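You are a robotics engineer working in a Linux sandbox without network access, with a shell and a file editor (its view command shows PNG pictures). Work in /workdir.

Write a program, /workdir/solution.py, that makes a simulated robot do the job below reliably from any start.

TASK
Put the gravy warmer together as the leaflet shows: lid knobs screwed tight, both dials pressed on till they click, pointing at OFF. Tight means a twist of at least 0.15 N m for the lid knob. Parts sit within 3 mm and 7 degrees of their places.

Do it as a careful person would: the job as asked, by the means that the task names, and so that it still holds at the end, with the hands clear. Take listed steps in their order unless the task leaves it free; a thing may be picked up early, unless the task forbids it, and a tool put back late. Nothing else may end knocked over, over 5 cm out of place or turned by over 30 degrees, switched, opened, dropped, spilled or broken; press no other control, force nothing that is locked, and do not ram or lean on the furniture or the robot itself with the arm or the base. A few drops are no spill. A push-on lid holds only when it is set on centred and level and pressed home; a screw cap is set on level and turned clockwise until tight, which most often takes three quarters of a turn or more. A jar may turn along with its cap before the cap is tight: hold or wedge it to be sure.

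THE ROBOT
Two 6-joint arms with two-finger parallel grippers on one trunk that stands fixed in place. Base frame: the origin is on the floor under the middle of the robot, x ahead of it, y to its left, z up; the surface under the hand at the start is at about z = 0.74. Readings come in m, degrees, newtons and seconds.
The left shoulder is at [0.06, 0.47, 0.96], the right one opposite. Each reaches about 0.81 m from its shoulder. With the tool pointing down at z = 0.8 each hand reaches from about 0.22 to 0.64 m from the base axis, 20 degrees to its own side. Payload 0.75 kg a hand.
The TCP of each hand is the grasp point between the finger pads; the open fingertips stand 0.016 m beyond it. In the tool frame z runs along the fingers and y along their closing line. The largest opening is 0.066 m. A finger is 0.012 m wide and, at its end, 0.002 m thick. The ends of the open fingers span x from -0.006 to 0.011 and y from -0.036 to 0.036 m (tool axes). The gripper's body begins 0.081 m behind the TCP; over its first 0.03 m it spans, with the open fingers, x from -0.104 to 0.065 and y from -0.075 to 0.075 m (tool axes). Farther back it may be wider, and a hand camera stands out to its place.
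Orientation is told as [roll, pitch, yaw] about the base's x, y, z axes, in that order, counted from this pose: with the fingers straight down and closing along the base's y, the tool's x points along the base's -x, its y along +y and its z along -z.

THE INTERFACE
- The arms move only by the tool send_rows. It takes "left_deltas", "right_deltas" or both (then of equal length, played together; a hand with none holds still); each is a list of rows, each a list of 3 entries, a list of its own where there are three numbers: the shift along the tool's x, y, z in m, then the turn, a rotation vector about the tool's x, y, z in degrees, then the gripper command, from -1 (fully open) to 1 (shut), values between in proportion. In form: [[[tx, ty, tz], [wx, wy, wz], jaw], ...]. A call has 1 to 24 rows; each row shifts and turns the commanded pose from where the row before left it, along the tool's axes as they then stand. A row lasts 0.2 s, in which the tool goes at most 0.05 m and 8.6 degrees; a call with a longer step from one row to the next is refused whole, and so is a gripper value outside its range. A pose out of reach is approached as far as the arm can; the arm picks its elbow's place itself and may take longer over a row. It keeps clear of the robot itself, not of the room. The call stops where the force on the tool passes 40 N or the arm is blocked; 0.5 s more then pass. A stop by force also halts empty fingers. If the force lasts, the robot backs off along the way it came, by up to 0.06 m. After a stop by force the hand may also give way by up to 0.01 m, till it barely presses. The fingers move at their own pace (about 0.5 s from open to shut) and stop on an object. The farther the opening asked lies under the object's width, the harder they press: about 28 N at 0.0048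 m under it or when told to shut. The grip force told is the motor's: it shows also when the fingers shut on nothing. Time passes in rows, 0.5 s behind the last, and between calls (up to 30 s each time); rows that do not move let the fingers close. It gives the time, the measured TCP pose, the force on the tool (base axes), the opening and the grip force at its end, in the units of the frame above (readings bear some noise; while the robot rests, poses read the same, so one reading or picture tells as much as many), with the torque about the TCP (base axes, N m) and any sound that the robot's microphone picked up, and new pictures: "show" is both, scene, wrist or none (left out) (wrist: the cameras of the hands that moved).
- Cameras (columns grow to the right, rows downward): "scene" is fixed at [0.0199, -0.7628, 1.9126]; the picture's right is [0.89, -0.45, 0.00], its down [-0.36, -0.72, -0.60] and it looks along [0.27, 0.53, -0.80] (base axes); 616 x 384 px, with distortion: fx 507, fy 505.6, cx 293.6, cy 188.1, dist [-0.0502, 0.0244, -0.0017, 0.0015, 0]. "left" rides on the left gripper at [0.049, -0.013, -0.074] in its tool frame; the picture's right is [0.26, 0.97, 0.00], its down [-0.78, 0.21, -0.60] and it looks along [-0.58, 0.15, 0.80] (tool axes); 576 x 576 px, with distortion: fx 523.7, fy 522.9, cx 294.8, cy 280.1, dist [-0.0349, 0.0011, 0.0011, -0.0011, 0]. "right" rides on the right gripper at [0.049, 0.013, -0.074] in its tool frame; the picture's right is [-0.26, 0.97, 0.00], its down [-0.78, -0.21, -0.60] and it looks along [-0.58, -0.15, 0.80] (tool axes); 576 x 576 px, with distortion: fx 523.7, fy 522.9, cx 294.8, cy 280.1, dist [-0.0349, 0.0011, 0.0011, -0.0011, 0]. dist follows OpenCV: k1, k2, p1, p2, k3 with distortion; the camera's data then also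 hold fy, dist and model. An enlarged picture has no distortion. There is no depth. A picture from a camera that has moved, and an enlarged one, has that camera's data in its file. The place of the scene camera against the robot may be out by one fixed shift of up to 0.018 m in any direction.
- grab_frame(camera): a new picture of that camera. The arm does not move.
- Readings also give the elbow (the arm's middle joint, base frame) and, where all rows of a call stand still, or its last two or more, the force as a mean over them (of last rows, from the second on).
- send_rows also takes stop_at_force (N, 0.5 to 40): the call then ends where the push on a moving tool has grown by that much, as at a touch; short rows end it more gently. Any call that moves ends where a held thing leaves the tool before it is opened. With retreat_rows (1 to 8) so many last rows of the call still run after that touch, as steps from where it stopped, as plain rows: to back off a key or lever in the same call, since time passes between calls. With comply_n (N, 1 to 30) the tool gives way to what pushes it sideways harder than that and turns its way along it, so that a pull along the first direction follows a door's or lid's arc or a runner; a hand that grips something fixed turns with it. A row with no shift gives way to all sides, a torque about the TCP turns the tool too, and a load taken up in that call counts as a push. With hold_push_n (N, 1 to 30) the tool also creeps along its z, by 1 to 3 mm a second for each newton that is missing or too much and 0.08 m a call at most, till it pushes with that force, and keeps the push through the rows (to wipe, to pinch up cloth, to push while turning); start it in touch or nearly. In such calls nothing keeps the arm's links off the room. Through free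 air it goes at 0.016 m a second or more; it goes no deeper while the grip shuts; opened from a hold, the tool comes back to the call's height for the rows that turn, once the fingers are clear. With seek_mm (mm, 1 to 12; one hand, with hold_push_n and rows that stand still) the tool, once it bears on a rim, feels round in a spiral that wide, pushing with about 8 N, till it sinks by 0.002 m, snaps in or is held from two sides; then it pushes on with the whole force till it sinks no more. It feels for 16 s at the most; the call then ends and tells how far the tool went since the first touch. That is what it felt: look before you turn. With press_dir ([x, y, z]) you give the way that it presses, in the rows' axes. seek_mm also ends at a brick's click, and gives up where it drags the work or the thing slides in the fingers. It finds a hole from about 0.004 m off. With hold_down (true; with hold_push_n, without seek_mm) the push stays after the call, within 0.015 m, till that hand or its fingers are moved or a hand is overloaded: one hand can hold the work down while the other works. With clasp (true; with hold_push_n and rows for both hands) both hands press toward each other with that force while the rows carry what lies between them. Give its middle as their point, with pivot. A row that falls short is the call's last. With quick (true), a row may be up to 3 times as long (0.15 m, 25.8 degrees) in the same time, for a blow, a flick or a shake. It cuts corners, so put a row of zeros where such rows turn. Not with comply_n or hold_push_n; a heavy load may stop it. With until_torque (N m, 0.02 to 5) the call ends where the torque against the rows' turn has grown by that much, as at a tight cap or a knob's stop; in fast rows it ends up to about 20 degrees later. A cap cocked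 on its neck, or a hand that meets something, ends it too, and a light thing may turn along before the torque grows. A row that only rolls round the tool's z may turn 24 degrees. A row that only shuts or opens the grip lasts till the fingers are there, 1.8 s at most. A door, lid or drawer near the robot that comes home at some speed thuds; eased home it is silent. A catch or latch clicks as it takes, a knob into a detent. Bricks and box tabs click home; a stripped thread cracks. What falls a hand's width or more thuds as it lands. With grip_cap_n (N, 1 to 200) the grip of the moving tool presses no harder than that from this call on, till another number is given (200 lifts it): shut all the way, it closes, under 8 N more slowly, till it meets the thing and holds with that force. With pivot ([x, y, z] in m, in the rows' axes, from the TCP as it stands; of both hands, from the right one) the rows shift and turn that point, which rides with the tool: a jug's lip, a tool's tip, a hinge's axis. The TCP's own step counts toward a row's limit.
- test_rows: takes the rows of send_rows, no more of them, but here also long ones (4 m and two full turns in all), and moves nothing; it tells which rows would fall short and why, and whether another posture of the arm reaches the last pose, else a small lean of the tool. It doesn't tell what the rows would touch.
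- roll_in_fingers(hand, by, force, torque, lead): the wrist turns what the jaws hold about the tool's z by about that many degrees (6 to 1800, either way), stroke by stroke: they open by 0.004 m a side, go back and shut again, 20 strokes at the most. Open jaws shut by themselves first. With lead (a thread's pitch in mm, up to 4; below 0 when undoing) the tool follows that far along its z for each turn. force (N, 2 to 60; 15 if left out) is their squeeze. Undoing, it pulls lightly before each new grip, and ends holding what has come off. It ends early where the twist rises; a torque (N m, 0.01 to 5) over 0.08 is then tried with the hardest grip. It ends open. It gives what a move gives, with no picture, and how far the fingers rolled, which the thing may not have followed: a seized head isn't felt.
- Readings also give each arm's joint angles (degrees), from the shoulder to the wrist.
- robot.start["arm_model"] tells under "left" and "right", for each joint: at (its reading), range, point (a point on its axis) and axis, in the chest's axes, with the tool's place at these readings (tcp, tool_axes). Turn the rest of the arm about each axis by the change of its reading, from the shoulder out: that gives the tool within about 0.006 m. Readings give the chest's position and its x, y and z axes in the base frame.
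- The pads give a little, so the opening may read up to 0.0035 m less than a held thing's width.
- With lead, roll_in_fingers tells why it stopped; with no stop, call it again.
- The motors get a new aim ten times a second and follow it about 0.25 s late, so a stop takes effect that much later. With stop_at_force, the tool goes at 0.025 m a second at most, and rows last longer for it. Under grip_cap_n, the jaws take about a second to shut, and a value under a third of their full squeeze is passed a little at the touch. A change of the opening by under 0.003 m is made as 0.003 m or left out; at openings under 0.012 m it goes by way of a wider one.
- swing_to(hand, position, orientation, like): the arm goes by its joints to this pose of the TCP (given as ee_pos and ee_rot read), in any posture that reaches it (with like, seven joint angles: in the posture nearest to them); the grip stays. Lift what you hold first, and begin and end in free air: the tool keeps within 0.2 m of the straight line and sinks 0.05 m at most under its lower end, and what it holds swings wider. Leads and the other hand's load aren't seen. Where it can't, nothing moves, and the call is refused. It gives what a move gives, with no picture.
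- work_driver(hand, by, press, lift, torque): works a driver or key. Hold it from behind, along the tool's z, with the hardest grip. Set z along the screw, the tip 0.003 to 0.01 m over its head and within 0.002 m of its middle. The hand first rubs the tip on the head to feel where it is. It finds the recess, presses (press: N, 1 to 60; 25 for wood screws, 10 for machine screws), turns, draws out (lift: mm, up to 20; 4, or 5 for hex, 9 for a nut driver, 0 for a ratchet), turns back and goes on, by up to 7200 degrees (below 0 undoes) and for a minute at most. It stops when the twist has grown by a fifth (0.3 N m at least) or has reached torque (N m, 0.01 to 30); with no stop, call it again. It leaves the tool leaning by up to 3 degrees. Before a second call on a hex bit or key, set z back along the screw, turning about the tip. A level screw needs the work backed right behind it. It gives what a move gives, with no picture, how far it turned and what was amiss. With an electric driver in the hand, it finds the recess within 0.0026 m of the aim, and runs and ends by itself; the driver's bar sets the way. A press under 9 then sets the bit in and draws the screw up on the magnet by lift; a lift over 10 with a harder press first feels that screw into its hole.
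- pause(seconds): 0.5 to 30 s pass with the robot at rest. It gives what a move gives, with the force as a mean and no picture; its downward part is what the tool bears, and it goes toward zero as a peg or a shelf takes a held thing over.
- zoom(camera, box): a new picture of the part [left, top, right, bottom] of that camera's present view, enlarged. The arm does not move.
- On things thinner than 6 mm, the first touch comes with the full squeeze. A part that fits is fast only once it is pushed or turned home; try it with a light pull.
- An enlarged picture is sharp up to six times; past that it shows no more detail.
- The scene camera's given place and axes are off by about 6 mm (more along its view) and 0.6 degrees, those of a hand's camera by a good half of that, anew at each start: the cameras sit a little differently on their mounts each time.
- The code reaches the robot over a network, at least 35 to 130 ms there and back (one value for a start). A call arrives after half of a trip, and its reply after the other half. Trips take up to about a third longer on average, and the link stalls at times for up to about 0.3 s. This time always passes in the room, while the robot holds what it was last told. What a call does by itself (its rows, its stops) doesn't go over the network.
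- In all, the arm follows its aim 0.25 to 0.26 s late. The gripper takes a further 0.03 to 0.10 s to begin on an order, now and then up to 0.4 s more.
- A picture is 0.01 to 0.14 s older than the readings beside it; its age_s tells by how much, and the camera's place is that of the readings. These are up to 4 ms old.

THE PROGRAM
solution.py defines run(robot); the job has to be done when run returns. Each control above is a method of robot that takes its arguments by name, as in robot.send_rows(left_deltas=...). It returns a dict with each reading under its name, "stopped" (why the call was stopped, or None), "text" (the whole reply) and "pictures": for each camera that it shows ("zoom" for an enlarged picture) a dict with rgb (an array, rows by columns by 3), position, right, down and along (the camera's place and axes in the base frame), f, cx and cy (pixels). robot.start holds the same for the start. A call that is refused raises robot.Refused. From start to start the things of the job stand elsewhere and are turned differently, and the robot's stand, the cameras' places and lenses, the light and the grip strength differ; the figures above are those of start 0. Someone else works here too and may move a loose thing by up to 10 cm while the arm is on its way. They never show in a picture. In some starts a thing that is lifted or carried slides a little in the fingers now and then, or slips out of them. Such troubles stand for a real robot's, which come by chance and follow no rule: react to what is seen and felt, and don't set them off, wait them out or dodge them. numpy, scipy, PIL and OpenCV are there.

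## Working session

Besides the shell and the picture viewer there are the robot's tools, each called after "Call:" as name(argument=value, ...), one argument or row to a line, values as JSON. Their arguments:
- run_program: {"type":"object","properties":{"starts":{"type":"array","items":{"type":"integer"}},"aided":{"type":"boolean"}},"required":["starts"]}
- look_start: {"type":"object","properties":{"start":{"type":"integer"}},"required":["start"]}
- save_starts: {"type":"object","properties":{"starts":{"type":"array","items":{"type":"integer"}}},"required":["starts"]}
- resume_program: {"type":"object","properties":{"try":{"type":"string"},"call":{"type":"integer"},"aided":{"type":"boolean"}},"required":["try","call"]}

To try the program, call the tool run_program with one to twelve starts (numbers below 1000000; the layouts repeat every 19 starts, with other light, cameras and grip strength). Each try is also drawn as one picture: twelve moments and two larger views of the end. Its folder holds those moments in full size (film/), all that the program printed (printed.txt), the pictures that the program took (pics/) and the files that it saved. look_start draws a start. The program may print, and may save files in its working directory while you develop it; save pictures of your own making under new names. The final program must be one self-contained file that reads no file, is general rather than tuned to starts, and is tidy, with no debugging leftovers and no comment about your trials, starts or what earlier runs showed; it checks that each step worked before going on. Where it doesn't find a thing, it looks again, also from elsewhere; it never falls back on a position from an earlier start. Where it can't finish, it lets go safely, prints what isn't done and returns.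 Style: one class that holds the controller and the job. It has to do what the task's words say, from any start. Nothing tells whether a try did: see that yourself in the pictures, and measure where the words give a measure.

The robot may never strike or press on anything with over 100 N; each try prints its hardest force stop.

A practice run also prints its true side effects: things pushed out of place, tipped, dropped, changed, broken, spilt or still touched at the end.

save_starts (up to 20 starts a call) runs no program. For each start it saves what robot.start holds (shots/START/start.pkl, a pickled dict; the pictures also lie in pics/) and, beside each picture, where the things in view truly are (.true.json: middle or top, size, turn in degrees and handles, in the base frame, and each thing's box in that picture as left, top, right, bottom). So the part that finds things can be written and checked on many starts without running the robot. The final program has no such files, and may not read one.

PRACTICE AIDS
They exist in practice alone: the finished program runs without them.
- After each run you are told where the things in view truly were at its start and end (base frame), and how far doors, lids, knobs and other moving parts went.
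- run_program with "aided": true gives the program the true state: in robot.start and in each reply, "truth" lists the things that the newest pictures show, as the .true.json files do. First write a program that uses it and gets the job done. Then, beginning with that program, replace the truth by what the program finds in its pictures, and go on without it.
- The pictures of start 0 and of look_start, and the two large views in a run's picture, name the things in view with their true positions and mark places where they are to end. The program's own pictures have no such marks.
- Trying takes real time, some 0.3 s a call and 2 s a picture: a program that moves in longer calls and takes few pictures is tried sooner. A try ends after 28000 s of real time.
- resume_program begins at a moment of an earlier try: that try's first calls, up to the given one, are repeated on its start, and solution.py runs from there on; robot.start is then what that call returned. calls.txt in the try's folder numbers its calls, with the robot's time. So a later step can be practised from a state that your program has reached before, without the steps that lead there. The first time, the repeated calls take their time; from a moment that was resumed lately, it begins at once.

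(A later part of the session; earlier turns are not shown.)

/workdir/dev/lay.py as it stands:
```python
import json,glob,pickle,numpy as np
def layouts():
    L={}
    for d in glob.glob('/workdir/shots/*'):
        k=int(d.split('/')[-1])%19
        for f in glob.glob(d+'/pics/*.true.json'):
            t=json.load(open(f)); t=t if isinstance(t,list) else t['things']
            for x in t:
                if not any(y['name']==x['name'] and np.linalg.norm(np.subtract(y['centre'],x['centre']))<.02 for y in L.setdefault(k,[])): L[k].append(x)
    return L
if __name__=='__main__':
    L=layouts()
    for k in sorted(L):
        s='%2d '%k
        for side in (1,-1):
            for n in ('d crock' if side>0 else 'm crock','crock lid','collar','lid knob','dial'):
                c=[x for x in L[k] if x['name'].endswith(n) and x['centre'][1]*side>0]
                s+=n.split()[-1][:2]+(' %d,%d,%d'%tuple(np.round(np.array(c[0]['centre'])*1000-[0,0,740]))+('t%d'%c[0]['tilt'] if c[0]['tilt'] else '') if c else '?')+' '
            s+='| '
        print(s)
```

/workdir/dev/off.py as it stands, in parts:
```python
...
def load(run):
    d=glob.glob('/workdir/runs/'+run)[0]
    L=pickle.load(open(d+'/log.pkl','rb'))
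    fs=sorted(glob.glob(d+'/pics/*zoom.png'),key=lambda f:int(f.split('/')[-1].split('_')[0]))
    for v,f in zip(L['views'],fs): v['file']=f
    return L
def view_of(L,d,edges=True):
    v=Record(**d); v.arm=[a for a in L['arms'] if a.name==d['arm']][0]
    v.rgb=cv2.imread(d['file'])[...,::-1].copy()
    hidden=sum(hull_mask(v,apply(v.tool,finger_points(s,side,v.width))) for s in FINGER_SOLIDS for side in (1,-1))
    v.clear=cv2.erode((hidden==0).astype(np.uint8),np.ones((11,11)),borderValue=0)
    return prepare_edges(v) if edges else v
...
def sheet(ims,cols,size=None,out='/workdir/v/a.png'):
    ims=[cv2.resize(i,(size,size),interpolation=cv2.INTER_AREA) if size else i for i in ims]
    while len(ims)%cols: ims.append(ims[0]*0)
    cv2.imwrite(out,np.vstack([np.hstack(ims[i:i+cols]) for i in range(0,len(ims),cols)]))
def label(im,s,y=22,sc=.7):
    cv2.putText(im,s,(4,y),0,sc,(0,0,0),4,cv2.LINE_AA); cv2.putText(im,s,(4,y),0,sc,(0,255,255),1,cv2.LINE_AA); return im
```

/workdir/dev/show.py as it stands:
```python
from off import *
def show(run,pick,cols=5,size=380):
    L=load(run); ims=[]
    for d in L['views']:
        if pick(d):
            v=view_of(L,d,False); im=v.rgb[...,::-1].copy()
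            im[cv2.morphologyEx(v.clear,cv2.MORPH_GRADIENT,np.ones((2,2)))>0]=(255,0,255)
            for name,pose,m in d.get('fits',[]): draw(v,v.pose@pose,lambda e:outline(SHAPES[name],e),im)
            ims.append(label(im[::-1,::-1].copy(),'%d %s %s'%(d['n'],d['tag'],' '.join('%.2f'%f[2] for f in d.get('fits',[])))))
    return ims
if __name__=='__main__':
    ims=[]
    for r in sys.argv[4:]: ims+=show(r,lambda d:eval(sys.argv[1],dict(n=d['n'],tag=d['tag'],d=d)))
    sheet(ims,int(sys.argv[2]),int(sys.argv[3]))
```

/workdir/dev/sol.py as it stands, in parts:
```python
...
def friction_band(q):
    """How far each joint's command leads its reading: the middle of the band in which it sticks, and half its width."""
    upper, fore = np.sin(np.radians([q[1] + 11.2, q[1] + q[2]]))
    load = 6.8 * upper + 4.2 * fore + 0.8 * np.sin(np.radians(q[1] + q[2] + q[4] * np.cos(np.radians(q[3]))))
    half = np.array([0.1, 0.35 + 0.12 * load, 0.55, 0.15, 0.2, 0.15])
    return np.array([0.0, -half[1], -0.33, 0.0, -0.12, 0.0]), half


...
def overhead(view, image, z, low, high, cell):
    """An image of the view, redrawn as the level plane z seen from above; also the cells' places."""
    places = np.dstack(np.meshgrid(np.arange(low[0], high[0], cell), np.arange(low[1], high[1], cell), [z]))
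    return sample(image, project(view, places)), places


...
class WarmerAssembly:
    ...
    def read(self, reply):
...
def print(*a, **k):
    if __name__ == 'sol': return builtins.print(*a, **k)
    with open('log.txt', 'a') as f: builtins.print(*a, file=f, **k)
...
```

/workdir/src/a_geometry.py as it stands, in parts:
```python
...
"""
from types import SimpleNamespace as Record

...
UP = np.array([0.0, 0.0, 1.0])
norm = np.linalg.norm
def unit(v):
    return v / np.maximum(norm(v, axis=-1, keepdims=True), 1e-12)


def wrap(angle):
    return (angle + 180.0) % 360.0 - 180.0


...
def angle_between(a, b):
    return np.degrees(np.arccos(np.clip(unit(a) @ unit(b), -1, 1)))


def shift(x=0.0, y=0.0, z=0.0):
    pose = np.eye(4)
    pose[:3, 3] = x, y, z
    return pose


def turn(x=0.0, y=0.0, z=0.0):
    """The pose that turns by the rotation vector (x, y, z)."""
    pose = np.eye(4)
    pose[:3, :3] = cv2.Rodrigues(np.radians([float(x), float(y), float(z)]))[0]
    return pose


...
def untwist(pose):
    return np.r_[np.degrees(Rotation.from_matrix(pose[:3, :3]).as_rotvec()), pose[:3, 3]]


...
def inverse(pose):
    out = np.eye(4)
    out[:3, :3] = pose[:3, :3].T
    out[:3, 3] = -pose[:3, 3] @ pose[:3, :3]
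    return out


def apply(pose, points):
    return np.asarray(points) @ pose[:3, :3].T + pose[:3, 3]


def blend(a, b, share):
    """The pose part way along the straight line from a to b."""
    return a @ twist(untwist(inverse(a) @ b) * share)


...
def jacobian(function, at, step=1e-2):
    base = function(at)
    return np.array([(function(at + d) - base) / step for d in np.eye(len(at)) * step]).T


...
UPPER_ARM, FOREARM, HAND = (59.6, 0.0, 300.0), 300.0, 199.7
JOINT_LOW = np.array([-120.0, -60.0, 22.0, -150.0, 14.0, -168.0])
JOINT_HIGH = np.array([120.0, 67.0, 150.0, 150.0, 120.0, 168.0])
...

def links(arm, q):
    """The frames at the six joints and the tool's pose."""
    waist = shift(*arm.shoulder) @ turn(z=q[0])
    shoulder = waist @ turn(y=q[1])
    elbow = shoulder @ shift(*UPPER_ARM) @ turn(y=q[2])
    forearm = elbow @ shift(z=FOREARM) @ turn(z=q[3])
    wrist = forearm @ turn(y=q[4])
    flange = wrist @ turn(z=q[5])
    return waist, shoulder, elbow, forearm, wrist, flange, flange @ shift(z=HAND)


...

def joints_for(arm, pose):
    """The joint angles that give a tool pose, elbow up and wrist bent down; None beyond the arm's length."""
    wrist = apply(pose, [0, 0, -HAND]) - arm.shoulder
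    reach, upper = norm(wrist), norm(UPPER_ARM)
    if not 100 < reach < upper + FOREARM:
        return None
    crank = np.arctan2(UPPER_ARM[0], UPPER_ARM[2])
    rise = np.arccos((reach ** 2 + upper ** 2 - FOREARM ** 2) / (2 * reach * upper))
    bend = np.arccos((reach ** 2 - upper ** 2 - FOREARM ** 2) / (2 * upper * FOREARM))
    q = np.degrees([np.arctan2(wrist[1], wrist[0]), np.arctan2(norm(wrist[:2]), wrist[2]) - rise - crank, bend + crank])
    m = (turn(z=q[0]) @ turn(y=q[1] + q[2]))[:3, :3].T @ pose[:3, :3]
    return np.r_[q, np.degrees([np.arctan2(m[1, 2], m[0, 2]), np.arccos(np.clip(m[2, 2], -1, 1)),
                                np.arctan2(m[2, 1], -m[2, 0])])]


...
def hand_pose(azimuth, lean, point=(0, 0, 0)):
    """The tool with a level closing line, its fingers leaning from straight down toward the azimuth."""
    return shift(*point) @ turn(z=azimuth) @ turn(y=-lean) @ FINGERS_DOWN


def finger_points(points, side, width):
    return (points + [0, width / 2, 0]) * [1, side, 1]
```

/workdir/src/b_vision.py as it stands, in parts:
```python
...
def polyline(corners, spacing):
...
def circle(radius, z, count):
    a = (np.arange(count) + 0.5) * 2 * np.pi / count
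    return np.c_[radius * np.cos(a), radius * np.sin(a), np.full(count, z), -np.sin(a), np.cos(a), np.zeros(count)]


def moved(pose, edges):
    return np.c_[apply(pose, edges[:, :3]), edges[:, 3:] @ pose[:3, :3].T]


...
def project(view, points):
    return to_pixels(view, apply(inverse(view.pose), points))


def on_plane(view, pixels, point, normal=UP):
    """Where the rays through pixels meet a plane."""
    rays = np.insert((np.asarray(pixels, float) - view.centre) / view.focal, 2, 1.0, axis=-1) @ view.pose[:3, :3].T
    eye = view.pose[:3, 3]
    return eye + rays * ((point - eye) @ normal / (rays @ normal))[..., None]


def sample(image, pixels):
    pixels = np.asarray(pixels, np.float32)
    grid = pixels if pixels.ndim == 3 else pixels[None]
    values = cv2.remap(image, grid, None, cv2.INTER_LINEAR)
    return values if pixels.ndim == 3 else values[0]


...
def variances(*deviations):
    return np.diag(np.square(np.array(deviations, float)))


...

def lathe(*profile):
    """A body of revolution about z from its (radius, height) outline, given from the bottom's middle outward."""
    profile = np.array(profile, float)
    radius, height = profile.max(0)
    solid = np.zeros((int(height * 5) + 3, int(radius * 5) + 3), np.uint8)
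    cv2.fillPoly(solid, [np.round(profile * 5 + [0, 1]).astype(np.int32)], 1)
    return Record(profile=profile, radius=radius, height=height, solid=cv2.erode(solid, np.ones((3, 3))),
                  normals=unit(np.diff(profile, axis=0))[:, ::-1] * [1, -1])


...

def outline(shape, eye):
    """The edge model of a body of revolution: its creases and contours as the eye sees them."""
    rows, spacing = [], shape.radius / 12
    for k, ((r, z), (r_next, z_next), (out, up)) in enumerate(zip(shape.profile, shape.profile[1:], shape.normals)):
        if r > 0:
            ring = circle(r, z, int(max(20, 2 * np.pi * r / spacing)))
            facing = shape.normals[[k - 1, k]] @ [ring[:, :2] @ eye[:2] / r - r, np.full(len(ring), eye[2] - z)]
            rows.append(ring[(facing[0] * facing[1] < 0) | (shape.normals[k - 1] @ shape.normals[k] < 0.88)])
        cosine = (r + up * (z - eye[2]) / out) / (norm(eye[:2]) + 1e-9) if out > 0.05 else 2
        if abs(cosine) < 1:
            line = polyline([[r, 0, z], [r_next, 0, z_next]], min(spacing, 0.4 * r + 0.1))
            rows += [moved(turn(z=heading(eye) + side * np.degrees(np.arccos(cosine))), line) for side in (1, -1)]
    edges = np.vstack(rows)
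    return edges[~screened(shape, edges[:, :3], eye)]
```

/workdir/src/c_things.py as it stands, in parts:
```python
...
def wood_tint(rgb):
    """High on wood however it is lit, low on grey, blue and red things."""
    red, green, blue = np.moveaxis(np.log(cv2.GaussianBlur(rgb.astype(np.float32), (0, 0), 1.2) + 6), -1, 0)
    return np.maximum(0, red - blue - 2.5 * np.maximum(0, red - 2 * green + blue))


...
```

```bash
cd /workdir/dev && cat > p6.py <<'E'
from off import *
ims=[]
for r in sys.argv[1:]:
    L=load('015_start'+r); F=[]
    for d in L['views']:
        if d['tag'] in('survey',) or (d['tag']=='warmer' and 'fixed' in d):
            v=view_of(L,d,False); v.pose=d.get('fixed',v.pose)
            R,G,B=np.moveaxis(np.log(cv2.GaussianBlur(v.rgb.astype(np.float32),(0,0),1.2)+6),-1,0)
            t=wood_tint(v.rgb)
            flat,places=overhead(v,np.dstack([t,(R-G)/np.maximum(R-B,.1),v.clear]),746,(100,-760),(1000,760),4)
            F.append(flat)
    F=np.array(F); t,h,c=np.moveaxis(F,-1,0)
    best=(t*(c>.99)).max(0); level=np.percentile(best,70); wood=(t>.62*level)&(c>.99)
    hue=(h*wood).sum(0)/np.maximum(wood.sum(0),1)
    print(r,level)
    for m in (np.clip(best/level*170,0,255),np.clip((hue-.2)*700,0,255)):
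        im=cv2.applyColorMap(m.astype(np.uint8),cv2.COLORMAP_JET); im[c.max(0)<.99]=128
        ims.append(label(im.transpose(1,0,2)[::-1,::-1].copy(),r))
sheet(ims,4)
E
python3 p6.py 57 60 61 63 64 65 70 74 75 59; python3 - <<'E'
import sys; sys.path.insert(0,'/workdir/dev')
from lay import *
L=layouts()
for k in sorted(L):
    print(k,' | '.join('%s %s %s y%d'%(x['name'][:8],np.round(np.array(x['centre'][:2])*1000).astype(int),'' if 'board' in x['name'] else np.round(np.array(x['size'])*1000).astype(int),x['yaw']) for x in L[k] if x['name'].split()[-1] not in('dial','lid','crock','collar','knob','warmer')))
E
```

```text
57 0.7282089
60 0.746677
61 0.8188685
63 0.6678864
64 0.7172195
65 0.72277886
70 0.7387153
74 0.6908717
75 0.8478358
59 0.671647
0 right cr [ 480 -285]  y-90 | left cro [492 339]  y-94
1 right cr [ 485 -331]  y-83 | left cro [468 325]  y-89
2 right cr [ 523 -320]  y-87 | left cro [535 331]  y-95
3 right cr [ 480 -285]  y-90 | left cro [473 330]  y-92
4 right cr [ 430 -235]  y-90 | left cro [430 375]  y-90 | warmer l [756 110] [420 193 265] y-97
5 right cr [ 502 -254]  y-91 | left cro [521 337]  y-89
6 left cro [526 286]  y-94 | right cr [ 530 -335]  y-90
7 right cr [ 445 -175]  y-92 | left cro [480 425]  y-90Traceback (most recent call last):
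  File "<stdin>", line 5, in <module>
  File "<stdin>", line 5, in <genexpr>
KeyError: 'size'
```

View /workdir/v/a.png

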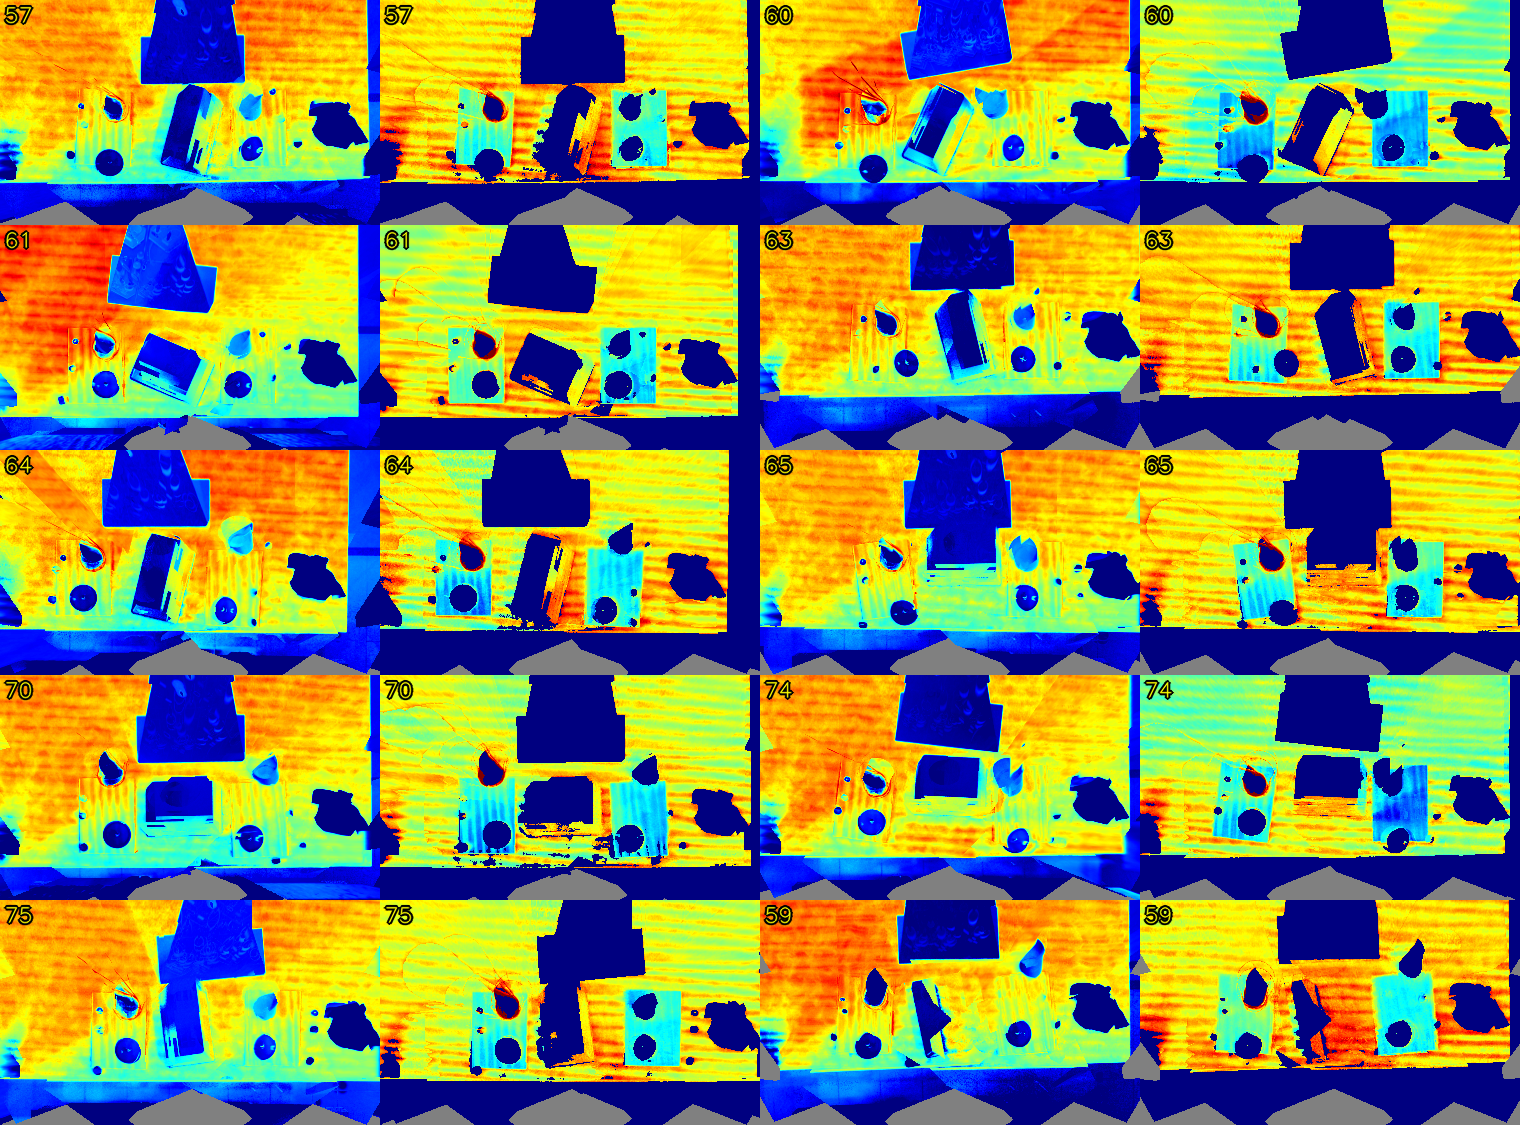

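```bash
cd /workdir/dev && python3 show.py "'held' in tag or tag in ('shaft','stud')" 6 300 012_start30 012_start5; python3 - <<'E'
import pickle
for r in (57,61,67,75):
    L=pickle.load(open('/workdir/runs/015_start%d/log.pkl'%r,'rb')); S={}
    for e in L['log']:
        for t in e.get('truth') or []:
            if t['name'].split()[-1] not in('dial','lid','crock','collar','knob','warmer','board'): S[t['name']]=t
    for t in S.values(): print(r,t)
E
```

```text
57 {'name': 'blue napkin', 'centre': [0.496, -0.59, 0.759], 'corners': [[0.405, -0.556, 0.755], [0.42, -0.719, 0.753], [0.581, -0.612, 0.741], [0.571, -0.492, 0.75]], 'top_z': 0.808, 'own_corners': [[0.532, -0.485, 0.741], [0.586, -0.597, 0.741], [0.407, -0.671, 0.742], [0.48, -0.6, 0.784]], 'lies_open': 0.24}
57 {'name': 'warmer leaflet', 'centre': [0.764, -0.02, 0.873], 'size': [0.42, 0.193, 0.265], 'yaw': -90.0, 'tilt': 0, 'foot_top_z': [0.74, 1.005]}
61 {'name': 'blue napkin', 'centre': [0.446, -0.54, 0.759], 'corners': [[0.355, -0.506, 0.755], [0.37, -0.669, 0.753], [0.531, -0.562, 0.741], [0.521, -0.442, 0.75]], 'top_z': 0.808, 'own_corners': [[0.482, -0.435, 0.741], [0.536, -0.547, 0.741], [0.357, -0.621, 0.742], [0.43, -0.55, 0.784]], 'lies_open': 0.24}
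61 {'name': 'warmer leaflet', 'centre': [0.756, 0.11, 0.873], 'size': [0.42, 0.193, 0.265], 'yaw': -97.0, 'tilt': 0, 'foot_top_z': [0.74, 1.005]}
67 {'name': 'blue napkin', 'centre': [0.446, -0.64, 0.759], 'corners': [[0.355, -0.606, 0.755], [0.37, -0.769, 0.753], [0.532, -0.661, 0.741], [0.521, -0.542, 0.75]], 'top_z': 0.808, 'own_corners': [[0.482, -0.534, 0.741], [0.536, -0.647, 0.741], [0.358, -0.721, 0.742], [0.43, -0.65, 0.784]], 'lies_open': 0.24}
75 {'name': 'blue napkin', 'centre': [0.496, -0.64, 0.759], 'corners': [[0.405, -0.606, 0.755], [0.42, -0.769, 0.753], [0.581, -0.662, 0.741], [0.571, -0.542, 0.75]], 'top_z': 0.808, 'own_corners': [[0.532, -0.535, 0.741], [0.586, -0.647, 0.741], [0.407, -0.721, 0.742], [0.48, -0.65, 0.784]], 'lies_open': 0.24}
75 {'name': 'warmer leaflet', 'centre': [0.775, -0.081, 0.873], 'size': [0.42, 0.193, 0.265], 'yaw': -85.0, 'tilt': 0, 'foot_top_z': [0.74, 1.005]}
```

View /workdir/v/a.png

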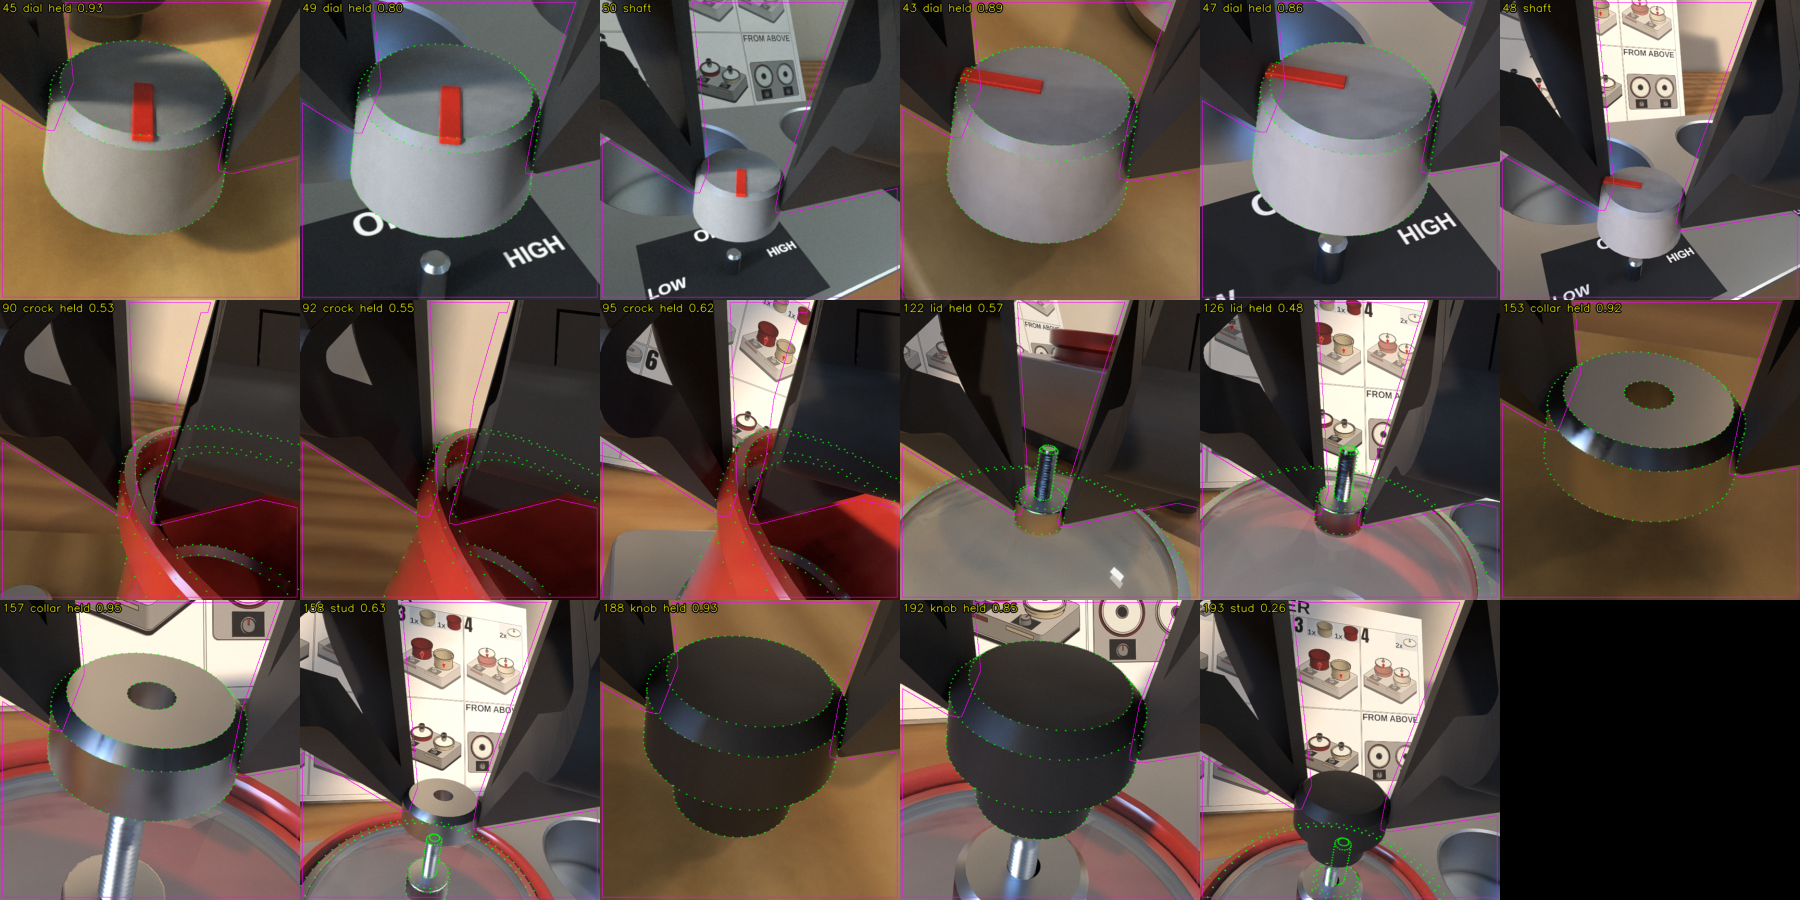

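```bash
cd /workdir && cat dev/y4.py dev/y5.py; tail -n 42 runs/014_start5/log.txt | cut -c1-210; tail -n 24 runs/013_start30/log.txt | cut -c1-200
```

```text
def run(robot):
    j = Dev(robot); t0 = time.time()
    try:
        prepare(j, True); L = j.arms[0]
        goal = do_stack(j, L, 0, 30, ('crock', 'lid', 'collar', 'knob'))
        def rep():
            j.robot.grab_frame(camera='left'); print('     ', [(t['yaw'], t['tilt'], t['foot_top_z'][0]) for t in (j.true(n, goal[:3, 3]) for n in ('lid knob', 'collar', 'crock lid', 'red crock')) if t])
        rep()
        P = apply(j.tool(L), [2.1, 0, 12]); P[:2] = goal[:2, 3]; az = heading(P - L.shoulder); now = az; a = 35
        for i in range(16):
            path = around(j, L, P - [0, 0, 1], 30, now, az - a); j.send(L, [loaded(j, L, p, 5) for p in path]); status(j, L, goal, 'turn'); rep()
            j.send(L, [loaded(j, L, path[-1], 0)]); j.set_jaws(L, 50)
            now = az + a; path = around(j, L, P, 30, az - a, now, 7); free(j, L, path); j.settle(L, path[-1]); j.set_jaws(L, 0)
        leave(j, L, 50)
        print(' ' * 2500)
        print(round(time.time() - t0))
    finally:
        j.save()
def run(robot):
    j = resumed(robot, '/workdir/runs/013_start5/log.pkl'); L = j.arms[0]; L.bias *= 0
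    try:
        j.swing(L, L.q)
        goal = seepart(j, L, 'knob', j.warmer() @ shift(*WELLS[0]) @ shift(z=49))
        def rep():
            j.robot.grab_frame(camera='left'); print('     ', [(t['yaw'], t['foot_top_z'][0]) for t in (j.true(n, goal[:3, 3]) for n in ('lid knob', 'collar', 'crock lid', 'red crock')) if t])
        P = goal[:3, 3] + [0, 0, 18]; az = heading(P - L.shoulder); a = 40; now = az - a
        G = hand_pose(az, 25, P) @ shift(-2.1, 0, -12); L.held = inverse(G) @ goal
        j.set_jaws(L, 50); j.glide(L, shift(z=30) @ G); j.glide(L, G, 5); now = az
        for i, F in enumerate((2, 2, 2, 2, 2, 2, 2, 8, 15, 15)):
            path = around(j, L, P, 25, now, az + a, 7); free(j, L, path); j.settle(L, path[-1]); j.set_jaws(L, 0)
            for b in ((a, 0), (0, -a)) if i > 2 else ((a, -a),):
                path = around(j, L, P, 25, az + b[0], az + b[1]); j.send(L, [loaded(j, L, p, F) for p in path]); status(j, L, goal, 'turn F%d' % F); print('       lag', L.command - L.q)
            rep(); now = az - a
            j.send(L, [loaded(j, L, path[-1], 0)]); j.set_jaws(L, 50)
        leave(j, L, 50); rep()
    finally:
        j.save()
    turn F2 [  0.11   0.69 -40.18  -0.88  -2.18   0.63] F [-10.2   4.8  -1.4] T [0.03, -0.16, 0.09] w 32.6
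       lag [ 0.3  -0.54 -0.97 -0.55  0.17  0.22]
      [(-139.0, 0.872), (-46.0, 0.861), (-104.0, 0.839), (-117.0, 0.77)]
    turn F2 [  0.07   0.44 -40.05  -1.36  -1.71   0.71] F [-11.8   7.1  -2. ] T [-0.02, -0.24, 0.08] w 32.6
       lag [ 0.14 -0.55 -0.98 -0.21  0.18  0.09]
      [(140.0, 0.872), (-67.0, 0.861), (-125.0, 0.839), (-117.0, 0.77)]
    turn F2 [ 0.2  -0.03 -0.01  1.95  0.25 -0.4 ] F [ 11.3 -10.2   5.6] T [0.33, 0.2, 0.01] w 32.5
       lag [ 0.21 -1.23  0.08 -0.07  0.13  0.22]
    turn F2 [  0.25   0.45 -39.84  -1.12  -2.68  -0.15] F [-11.8   6.3  -1.6] T [-0.09, -0.23, 0.08] w 32.5
       lag [ 0.25 -0.26 -1.58 -0.17  0.86  0.16]
      [(59.0, 0.871), (-85.0, 0.86), (-142.0, 0.838), (-118.0, 0.77)]
    turn F2 [ 0.16 -0.26  0.45  2.08  0.51  0.71] F [ 5.4 -5.   4.4] T [-0.03, 0.0, 0.02] w 32.2
       lag [ 0.19 -1.14  0.13 -0.03  0.1   0.71]
    turn F2 [  0.08   0.47 -39.91  -0.35  -2.91   0.68] F [-13.7   6.9  -1.2] T [-0.1, -0.24, 0.11] w 32.2
       lag [ 0.32 -0.39 -1.13 -0.23  0.41  0.35]
      [(-22.0, 0.87), (-86.0, 0.86), (-143.0, 0.838), (-118.0, 0.77)]
    turn F2 [ 0.1  -0.16  0.33  0.88  0.63 -1.23] F [ 8.9 -8.   4.8] T [0.24, -0.17, 0.15] w 32.2
       lag [ 0.06 -1.23 -0.08  0.05  0.29  0.38]
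    turn F2 [  0.12   0.32 -39.77  -0.64  -3.2   -0.24] F [-13.2   5.9  -1.9] T [-0.2, -0.19, 0.16] w 32.2
       lag [ 0.26 -0.28 -1.55 -0.04  0.78  0.22]
      [(-102.0, 0.871), (-137.0, 0.861), (167.0, 0.839), (-121.0, 0.77)]
    turn F2 [ 0.12 -0.08  0.27  0.53  0.06 -0.2 ] F [10.2 -9.3  6.6] T [0.36, 0.04, 0.1] w 32.2
       lag [ 0.08 -1.04 -0.19 -0.02  0.19  0.33]
    turn F2 [ -0.08   0.48 -39.79  -1.1   -3.26   0.14] F [-12.3   5.4  -2.6] T [-0.1, -0.25, 0.14] w 32.2
       lag [ 0.26 -0.36 -1.26 -0.24  0.38  0.37]
      [(179.0, 0.87), (145.0, 0.86), (89.0, 0.838), (-121.0, 0.77)]
    turn F8 [-0.19 -0.18  0.66  0.39 -0.95 -3.67] F [ 4.6 -4.1 11.5] T [0.13, -0.33, 0.34] w 32.2
       lag [0.08 0.37 0.01 0.08 0.75 0.74]
    turn F8 [ -0.17   0.33 -39.17  -0.76  -3.47  -3.97] F [-11.3   5.7   7.8] T [0.11, -0.33, 0.33] w 32.2
       lag [ 0.3   1.09 -1.31  0.3   1.35  0.78]
      [(105.0, 0.87), (79.0, 0.86), (23.0, 0.838), (-134.0, 0.77)]
    turn F15 [-0.74 -0.01  1.33 -0.47 -2.75 -7.64] F [ 0.3 -1.  16.2] T [-0.05, -0.35, 0.42] w 32.3
       lag [ 0.15  1.35  0.33 -0.1   0.97  1.63]
    turn F15 [ -0.78   0.44 -38.93  -1.49  -4.24  -9.11] F [-8.8  4.2 13.7] T [-0.05, -0.47, 0.48] w 32.4
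       lag [ 0.29  1.82 -0.79  0.69  1.5   1.07]
      [(34.0, 0.87), (15.0, 0.86), (-41.0, 0.838), (-160.0, 0.77)]
    turn F15 [-0.7  -0.24  1.23 -0.19 -2.58 -7.43] F [ 8.2 -8.4 18.2] T [0.14, -0.08, 0.4] w 32.2
       lag [0.08 1.41 0.23 0.2  1.18 1.36]
    turn F15 [ -0.93   0.2  -38.62  -1.7   -4.22  -9.13] F [-9.7  4.6 14.7] T [0.02, -0.33, 0.48] w 32.5
       lag [ 0.2   1.81 -0.81  0.89  1.49  1.3 ]
      [(-15.0, 0.87), (-33.0, 0.86), (-89.0, 0.838), (177.0, 0.77)]
      [(-17.0, 0.87), (-35.0, 0.86), (-90.0, 0.838), (177.0, 0.77)]tail: cannot open 'runs/013_start30/log.txt' for reading: No such file or directory
```

```bash
cd /workdir && cp -r src src_old && python3 - <<'E'
s=open('src/a_geometry.py').read()
a=s.index("def joints_for"); b=s.index("    crank =")
s=s[:a]+'''def joints_for(arm, pose):
    """The joint angles that give a tool pose, elbow up and wrist bent down; beyond reach, the arm points at it."""
    wrist = apply(pose, [0, 0, -HAND]) - arm.shoulder
    reach, upper = np.clip(norm(wrist), 100, 604), norm(UPPER_ARM)
'''+s[b:]
s=s.replace('''

def links(arm, q):''','''
# The rest of the hand as boxes (x, y and z ranges): rail, camera, cable housing, motor.
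HAND_BOXES = (((-18, 24), (-75, 75), (-100, -62)), ((40, 66), (-28, 28), (-98, -72)),
              ((-104, -18), (-25, 25), (-125, -81)), ((-32, 32), (-36, 36), (-230, -100)))


def links(arm, q):''')
s=s.rstrip('\n')+'''


def hand_points(width):
    """Points spread over the hand at this opening."""
    finger = np.array([[x, y, 16.1 - up] for up in (0, 6, 14, 26, 40, 56, 76)
                       for x in (-2.9 - 0.36 * up, 7.1 + 0.2 * up) for y in (0.1 * up, min(30, 1.7 + 0.46 * up))])
    boxes = [list(product(*[np.linspace(low, high, (high - low) // 28 + 2) for low, high in box])) for box in HAND_BOXES]
    return np.vstack([finger_points(finger, side, width) for side in (1, -1)] + boxes)


def strain(q):
    """The cost of postures near the joints' limits; infinite beyond them."""
    room = np.minimum(q - JOINT_LOW, JOINT_HIGH - q) / [15, 12, 30, 50, 20, 20]
    return np.where(room.min(-1) > 0.1, 3 * (np.maximum(0, 1 - room) ** 2).sum(-1) + (q[..., 5] / 200) ** 2, np.inf)


'''
s=s.replace("from types import","from itertools import product\nfrom types import")
s=s.replace('''def blend(''','''def apply_each(poses, points):
    return points @ poses[:, :3, :3].transpose(0, 2, 1) + poses[:, None, :3, 3]


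def tilt(pose):
    return angle_between(pose[:3, 2], UP)


def blend(''')
open('src/a_geometry.py','w').write(s)

s=open('src/b_vision.py').read()
a=s.index("def lathe"); b=s.index("def outline")
s=s[:a]+'''def rectangles(value, weight, places, half, step):
    """Poses of rectangles that are lower in value than their surround, on a weighted map from above; best first."""
    cell, found = places[0, 1, 0] - places[0, 0, 0], []
    layers = np.dstack([value * weight, weight]).astype(np.float32)
    size, (a, b) = value.shape[::-1], np.round(half[:2] / cell).astype(int)
    for yaw in range(0, 180, step):
        warp = cv2.getRotationMatrix2D((size[0] / 2, size[1] / 2), yaw, 1)
        turned, score = cv2.warpAffine(layers, warp, size), 0
        for axis, reach, strip in ((1, a, (3, 2 * b - 5)), (0, b, (2 * a - 5, 3))):
            strips = cv2.blur(turned, strip)
            strips[..., 0] /= np.maximum(strips[..., 1], 1e-3)
            for side in (1, -1):
                outer, inner = (np.roll(strips, side * (reach + extra), axis) for extra in (2, -2))
                contrast = (outer - inner)[..., 0] * np.minimum(outer, inner)[..., 1]
                score = score + np.sqrt(np.maximum(0, contrast))
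        _, best, _, at = cv2.minMaxLoc(score)
        column, row = cv2.invertAffineTransform(warp) @ np.r_[at, 1]
        found.append((best, shift(*places[0, 0] + [column * cell, row * cell, 0]) @ turn(z=yaw)))
    return [pose for _, pose in sorted(found, key=lambda item: -item[0])]


# ---------------------------------------------------------------- solids

def box_gap(pose, half, points):
    """How far points are from a box; negative inside."""
    beyond = abs(apply(inverse(pose), points)) - half
    return norm(np.maximum(beyond, 0), axis=-1) + np.minimum(beyond.max(-1), 0)


def lathe(*profile):
    """A body of revolution about z from its (radius, height) outline, given from the bottom's middle outward."""
    profile = np.array(profile, float)
    radius, height = profile.max(0)
    solid = np.zeros((int(height * 5) + 3, int(radius * 5) + 3), np.uint8)
    cv2.fillPoly(solid, [np.round(profile * 5 + [0, 1]).astype(np.int32)], 1)
    gaps = (ndimage.distance_transform_edt(1 - solid) - ndimage.distance_transform_edt(solid)) / 5
    return Record(profile=profile, radius=radius, height=height, middle=UP * height / 2, gaps=gaps,
                  size=np.hypot(2 * radius, height), normals=unit(np.diff(profile, axis=0))[:, ::-1] * [1, -1])


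def lathe_gap(shape, points):
    """Roughly how far points in a body's own frame are from it; negative inside."""
    out, up = np.hypot(points[..., 0], points[..., 1]) * 5, points[..., 2] * 5 + 1
    column, row = np.minimum(out, shape.gaps.shape[1] - 1), np.clip(up, 0, len(shape.gaps) - 1)
    near, beyond = shape.gaps[(row + 0.5).astype(int), (column + 0.5).astype(int)], np.hypot(out - column, up - row) / 5
    return np.where(beyond > 0, np.hypot(near, beyond), near)


def cage(shape, pose, margin=0.0):
    """Points on the body, or that far round it."""
    rings = [circle(r + margin, z + np.sign(z - shape.height / 2) * margin, 12) for r, z in shape.profile]
    return apply(pose, np.vstack(rings)[:, :3])


def screened(shape, points, eye):
    """Which points the body hides from the eye, all in its own frame."""
    rays = unit(eye - points)
    start = np.maximum(0, ((shape.middle - points) * rays).sum(1) - shape.size / 2)
    steps = start[:, None] + np.linspace(0.06, 1, 60) ** 2 * shape.size
    return (lathe_gap(shape, points[:, None] + steps[..., None] * rays[:, None]) < -0.3).any(1)


'''+s[b:]
open('src/b_vision.py','w').write(s)
E
cat > src/c_things.py <<'E'
# ---------------------------------------------------------------- the things of the job

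TABLE, BOARD, DECK = 740.0, 752.0, 822.0        # heights of the table, a board and the warmer's top
CLUTTER = 800.0                                 # height assumed for anything else that lies on the table
WORK_AREA = (170, -700), (820, 700)
WARMER_HALF = np.array([150.0, 97.5, 41.0])
BOARD_HALF = np.array([150.0, 110.0, 6.0])
LEAFLET_HALF = np.array([96.5, 210.0, 132.5])
PLATE_HALF = np.array([34.85, 24.85, 0.0])

# Places on the warmer's top for the red and the cream crock's side. OFF lies toward +y of a dial.
SIDES = ('red', 'cream')
WELLS = [np.array([x, 22.9, 0.0]) for x in (-75.0, 75.0)]
SHAFTS = [np.array([x, -71.0, 0.0]) for x in (-75.0, 75.0)]
PLATES = [np.array([x, -69.0, 0.0]) for x in (-75.0, 75.0)]
WELL_RADIUS = 56.4
CORNERS = np.array([[-1, -1, 0], [1, -1, 0], [1, 1, 0], [-1, 1, 0], [-1, -1, 0]])
WARMER_EDGES = np.vstack([polyline(plate + CORNERS * PLATE_HALF, 2.0) for plate in PLATES]
                         + [moved(shift(*well), circle(WELL_RADIUS, 0, 70)) for well in WELLS])

# The kinds of part in the leaflet's order. base: what it is set on; seat: its foot's height there above the warmer's
# top; entry: how far above the seat it first meets its base; grip: radius and height at which the fingers take it;
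# width: of what they then hold; match: the share of its edges that has to show in a picture.
KINDS = {
    'dial': Record(base=None, seat=2.0, entry=9, grip=(0, 12), width=29.5, match=0.62, shape=lathe(
        (0, 13), (3.2, 13), (3.2, 1), (4.2, 0), (16, 0), (15, 16), (13.5, 17.5), (0, 17.5))),
    'crock': Record(base=None, seat=-52.0, entry=56, grip=(54, 56), width=10.0, match=0.36, shape=lathe(
        (0, 0), (52.7, 0), (54, 64.7), (60.5, 64.7), (61.2, 74.6), (60.3, 76), (56.9, 76), (55.5, 67.1), (49.4, 67.1),
        (48.1, 8.4), (44.1, 4.3), (0, 4.3))),
    'lid': Record(base='crock', seat=16.0, entry=11, grip=(0, 19.5), width=17.0, match=0.5, shape=lathe(
        (0, 10), (50, 2), (50, 0), (52.8, 0), (54, 6.1), (49.8, 7.3), (49.7, 7.1), (9, 13.5), (9, 22), (8, 23), (3, 23),
        (3, 40.4), (2, 41.4), (0, 41.4))),
    'collar': Record(base='lid', seat=38.5, entry=19, grip=(0, 7.5), width=26.5, match=0.62, shape=lathe(
        (3.5, 1), (4.6, 0), (14, 0), (14, 8), (12, 10), (3.5, 10), (3.5, 1))),
    'knob': Record(base='collar', seat=52.5, entry=5, grip=(0, 18.5), width=32.3, match=0.55, shape=lathe(
        (0, 9), (3.2, 9), (3.2, 1), (4.2, 0), (11, 0), (11, 8), (17, 12), (17, 22), (14, 25), (0, 26))),
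}
KNOB_HOME = 48.5        # height of a knob's foot once it is screwed down
LEANS = np.arange(-45, 56, 5)


def holds(kind):
    """The ways to hold a part, as its pose in the tool frame, and what each costs for a poor view of its seat."""
    radius, height = KINDS[kind].grip
    ways = list(product(sorted({-radius, radius}), LEANS))
    return ([inverse(hand_pose(0, lean, UP * height) @ shift(-2.1, aside, -12)) for aside, lean in ways],
            np.array([0.4 * ((lean - 15) / 40) ** 2 for _, lean in ways]))


def middle_of(part):
    return apply(part.pose, KINDS[part.kind].shape.middle)


def leeway(pose, point, lean, sideways, height):
    """The covariance of a round thing's twist if it may lean about one of its points, and that point may stray."""
    def strayed(v):
        return untwist(inverse(pose) @ shift(*v[3:]) @ pose @ shift(*point) @ turn(*v[:3]) @ shift(*-point))

    slopes = jacobian(strayed, np.zeros(6))
    return slopes @ variances(lean, lean, 0.01, sideways, sideways, height) @ slopes.T


def rest_poses(kind, view, spot, ground):
    """The poses, with their leeway, in which a part seen toward a spot may lie on the ground; upright comes first."""
    shape = KINDS[kind].shape
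    leans = ((0, 1), (33, 6), (90, 8), (180, 1)) if shape.radius < 30 else ((0, 1), (13, 5))
    for lean, count in leans:
        for azimuth in np.arange(count) * 360 / count:
            pose = turn(z=azimuth) @ turn(y=lean) @ shift(*-shape.middle)
            level = UP * (ground - cage(shape, pose)[:, 2].min())
            pose = shift(*on_plane(view, project(view, spot), level)) @ pose
            yield pose, leeway(pose, shape.middle, 1.5 if count == 1 else min(12, lean / 2), 3 + shape.radius / 7, 7)


def colour_logs(rgb):
    return np.moveaxis(np.log(rgb.astype(np.float32) + 6), -1, 0)


def redness(rgb):
    red, green, blue = colour_logs(rgb)
    return red - green - 0.6 * np.maximum(0, green - blue)


def wood_colours(view):
    """Three layers: a tint that is high on wood however it is lit, a hue that is lower on a board, the clear view."""
    red, green, blue = colour_logs(cv2.GaussianBlur(view.rgb.astype(np.float32), (0, 0), 1.2))
    tint = np.maximum(0, red - blue - 2.5 * np.maximum(0, red - 2 * green + blue))
    return np.dstack([tint, (red - green) / np.maximum(red - blue, 0.1), view.clear])


def odd_spots(view, radius, z, least):
    """Places at this height where a patch of that radius stands out from the wood round it, clearest first."""
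    flat, places = overhead(view, wood_colours(view), z, *WORK_AREA, radius / 5)
    tint, _, clear = cv2.GaussianBlur(flat, (0, 0), 1.3).transpose(2, 0, 1)
    steps = np.round(circle(7.3, 0, 12)[:, :2]).astype(int)
    ring = np.sort([np.roll(np.where(clear > 0.9, tint, 0), step, (0, 1)) for step in steps], axis=0)
    inner = cv2.dilate(tint, cv2.getStructuringElement(cv2.MORPH_ELLIPSE, (5, 5)))
    score = cv2.GaussianBlur(np.maximum(0, ring[:8] - inner).mean(0) * (clear > 0.99), (0, 0), 1.0)
    peaks = (score > least) & (score == cv2.dilate(score, np.ones((11, 11))))
    return places[peaks][np.argsort(-score[peaks])]


def dark_plates(view):
    """Poses at which the plane of the warmer's top shows a dark rectangle of a dial plate's size, best first."""
    image = np.dstack([np.log(view.rgb.mean(2) + 10), view.clear]).astype(np.float32)
    flat, places = overhead(view, image, DECK, (140, -320), (820, 360), 2.0)
    return rectangles(flat[..., 0], flat[..., 1], places, PLATE_HALF, 6)[:3]


def pointer_turn(view, pose):
    """The angle from a dial's y axis to its red pointer, or None if it does not show in full."""
    angles, radii = np.arange(-180, 180, 0.5), np.arange(5, 12.1, 0.5)
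    rays = np.c_[-np.sin(np.radians(angles)), np.cos(np.radians(angles)), 0 * angles]
    pixels = project(view, apply(pose, rays[:, None] * radii[:, None] + [0, 0, 17.85]))
    red, clear = redness(sample(view.rgb, pixels)), sample(view.clear, pixels) > 0
    red = (red - np.median(red)) * clear
    profile = ndimage.gaussian_filter1d(red.mean(1), 8, mode='wrap')
    off = wrap(angles - angles[profile.argmax()])[:, None]
    aside = np.radians(abs(off)) * radii
    bar = (red > 0.5 * profile.max()) & (aside < 4)
    width = np.radians(bar.sum(0) / 2) * radii
    whole = (width > 2.3) & (width < 5.5) & (clear | (aside > 3)).all(0)
    if profile.max() < 0.25 or whole.sum() < 5:
        return None
    return angles[profile.argmax()] + np.median((bar * off).sum(0)[whole] / bar.sum(0)[whole])


def map_table(views, known):
    """Finds the boards, the leaflet's stand, the table's extent and other clutter; known(points) tells what is none."""
    cell, corner = 4.0, np.array([-200.0, -840.0])
    flats, (places, *_) = zip(*[overhead(view, wood_colours(view), TABLE + 8, corner, corner + 1680, cell)
                                for view in views])
    tints, hues, clear = np.moveaxis(np.array(flats), -1, 0)
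    tints, seen = tints * (clear > 0.99), (clear > 0.99).any(0)
    tint = tints.max(0)
    wooden = tints > 0.55 * np.percentile(tint[seen], 85)
    hue = (hues * wooden).sum(0) / np.maximum(1, wooden.sum(0))
    wood = ndimage.binary_opening(wooden.any(0), iterations=3)
    labels = ndimage.label(wood)[0]
    table = np.zeros(wood.shape, np.uint8)
    cv2.fillConvexPoly(table, cv2.convexHull(np.argwhere(labels.T == np.bincount(labels[wood]).argmax())), 1)
    boards = [rectangles(hue, wood * (side * places[..., 1] > 0), places, BOARD_HALF, 2)[0] for side in (1, -1)]
    leaflet = rectangles(tint, table * ~known(places), places, LEAFLET_HALF, 3)[0]
    leaflet = leaflet @ turn(z=180 * (leaflet[0, 0] < 0)) @ shift(-LEAFLET_HALF[0]) @ turn(y=12)
    boxes = [(board @ shift(z=-2), BOARD_HALF) for board in boards]
    boxes.append((leaflet @ shift(*LEAFLET_HALF * [1, 0, 1]), LEAFLET_HALF))
    clutter = ndimage.binary_opening(table & seen & ~wood & ~known(places), iterations=7)
    return Record(boxes=boxes, cell=cell, corner=corner, clutter=ndimage.distance_transform_edt(~clutter) * cell,
                  inland=ndimage.distance_transform_edt(table) * cell)


def read_map(table, layer, points):
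    cells = np.clip((points[..., :2] - table.corner) / table.cell + 0.5, 0, len(layer) - 1).astype(int)
    return layer[cells[..., 1], cells[..., 0]]


E
```

```text
(no output)
```

```bash
cd /workdir/dev && cat > p7.py <<'E'
from off import *
for r in (57,60,61,63,64,65,70,74,75):
    L=load('015_start%d'%r)
    for a in('left','right'):
        V=[d for d in L['views'] if d['arm']==a]; R=[];S=[]
        for p,d in zip(V,V[1:]):
            if abs(d['q']-p['q']).max()<1: continue
            m,h=friction_band(d['q']); s=np.sign(d['q']-p['q'])*(abs(d['q']-p['q'])>3)
            R.append(d['cmd']-d['q']-m-s*h);S.append(s)
        R=np.array(R);S=np.array(S)
        print(r,a[0],' | '.join(' '.join('%5.2f~%.2f'%(R[S[:,k]==s,k].mean(),R[S[:,k]==s,k].std()) for s in(1,-1)) for k in (0,1,2,4)))
E
python3 p7.py 2>/dev/null
```

```text
57 l  0.05~0.11  0.04~0.04 | -0.16~0.26  0.26~0.38 | -0.28~0.72 -0.41~0.50 |  0.35~0.22 -0.28~0.09
57 r  0.19~0.19 -0.13~0.18 |  0.01~0.33  0.10~0.13 | -0.11~0.20 -0.43~0.51 |  0.14~0.03 -0.10~0.17
60 l  0.13~0.20 -0.28~0.17 | -0.08~0.29  0.01~0.13 | -0.10~0.33 -0.21~0.64 |  0.23~0.21 -0.15~0.22
60 r -0.02~0.10  0.04~0.20 | -0.02~0.13  0.06~0.25 | -0.19~0.33 -0.31~0.15 |  0.40~0.06  0.28~0.36
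61 l  0.09~0.20 -0.15~0.07 | -0.22~0.12  0.13~0.16 | -0.01~0.24  0.16~0.29 |  0.11~0.19 -0.31~0.26
61 r  0.20~0.11 -0.04~0.12 | -0.08~0.14 -0.05~0.12 | -0.00~0.19  0.03~0.19 |  0.14~0.08 -0.20~0.23
63 l  0.15~0.13 -0.17~0.12 | -0.40~0.29  0.14~0.16 |  0.04~0.20  0.05~0.41 |  0.03~0.28 -0.39~0.00
63 r  0.16~0.09  0.02~0.09 | -0.15~0.22  0.27~0.16 | -0.00~0.24 -0.08~0.40 |  0.19~0.27 -0.15~0.22
64 l -0.08~0.14 -0.10~0.02 |  0.07~0.35  0.15~0.22 | -0.25~0.33 -0.51~0.27 |  0.44~0.17  0.19~0.31
64 r  0.09~0.09 -0.06~0.11 | -0.42~0.45 -0.07~0.09 | -0.18~0.09  0.51~0.59 | -0.07~0.35 -0.08~0.12
65 l  0.17~0.23 -0.29~0.20 | -0.50~0.30  0.06~0.14 |  0.39~0.08  0.48~0.66 |  0.07~0.27 -0.38~0.00
65 r  0.08~0.28 -0.15~0.11 | -0.29~0.47  0.12~0.22 |  0.02~0.25  0.00~0.74 | -0.04~0.22 -0.04~0.20
70 l  0.07~0.08 -0.10~0.12 | -0.13~0.11  0.14~0.05 |  0.01~0.11 -0.24~0.29 |  0.13~0.18 -0.21~0.25
70 r  0.09~0.05 -0.13~0.07 | -0.03~0.13 -0.09~0.07 |  0.02~0.16 -0.43~0.26 |  0.34~0.25 -0.11~0.13
74 l  0.26~0.16 -0.16~0.33 | -0.04~0.35  0.22~0.17 | -0.32~0.34 -0.23~0.53 |  0.28~0.20 -0.05~0.31
74 r  0.06~0.08 -0.14~0.26 | -0.25~0.34  0.37~0.31 | -0.36~0.31 -0.35~0.60 |  0.27~0.21 -0.13~0.07
75 l  0.11~0.05 -0.09~0.02 | -0.17~0.14  0.11~0.08 |  0.11~0.13 -0.03~0.27 |  0.16~0.12  0.03~0.22
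75 r  0.06~0.06 -0.15~0.14 | -0.18~0.14  0.11~0.07 | -0.14~0.08 -0.01~0.16 |  0.17~0.03  0.01~0.00
```

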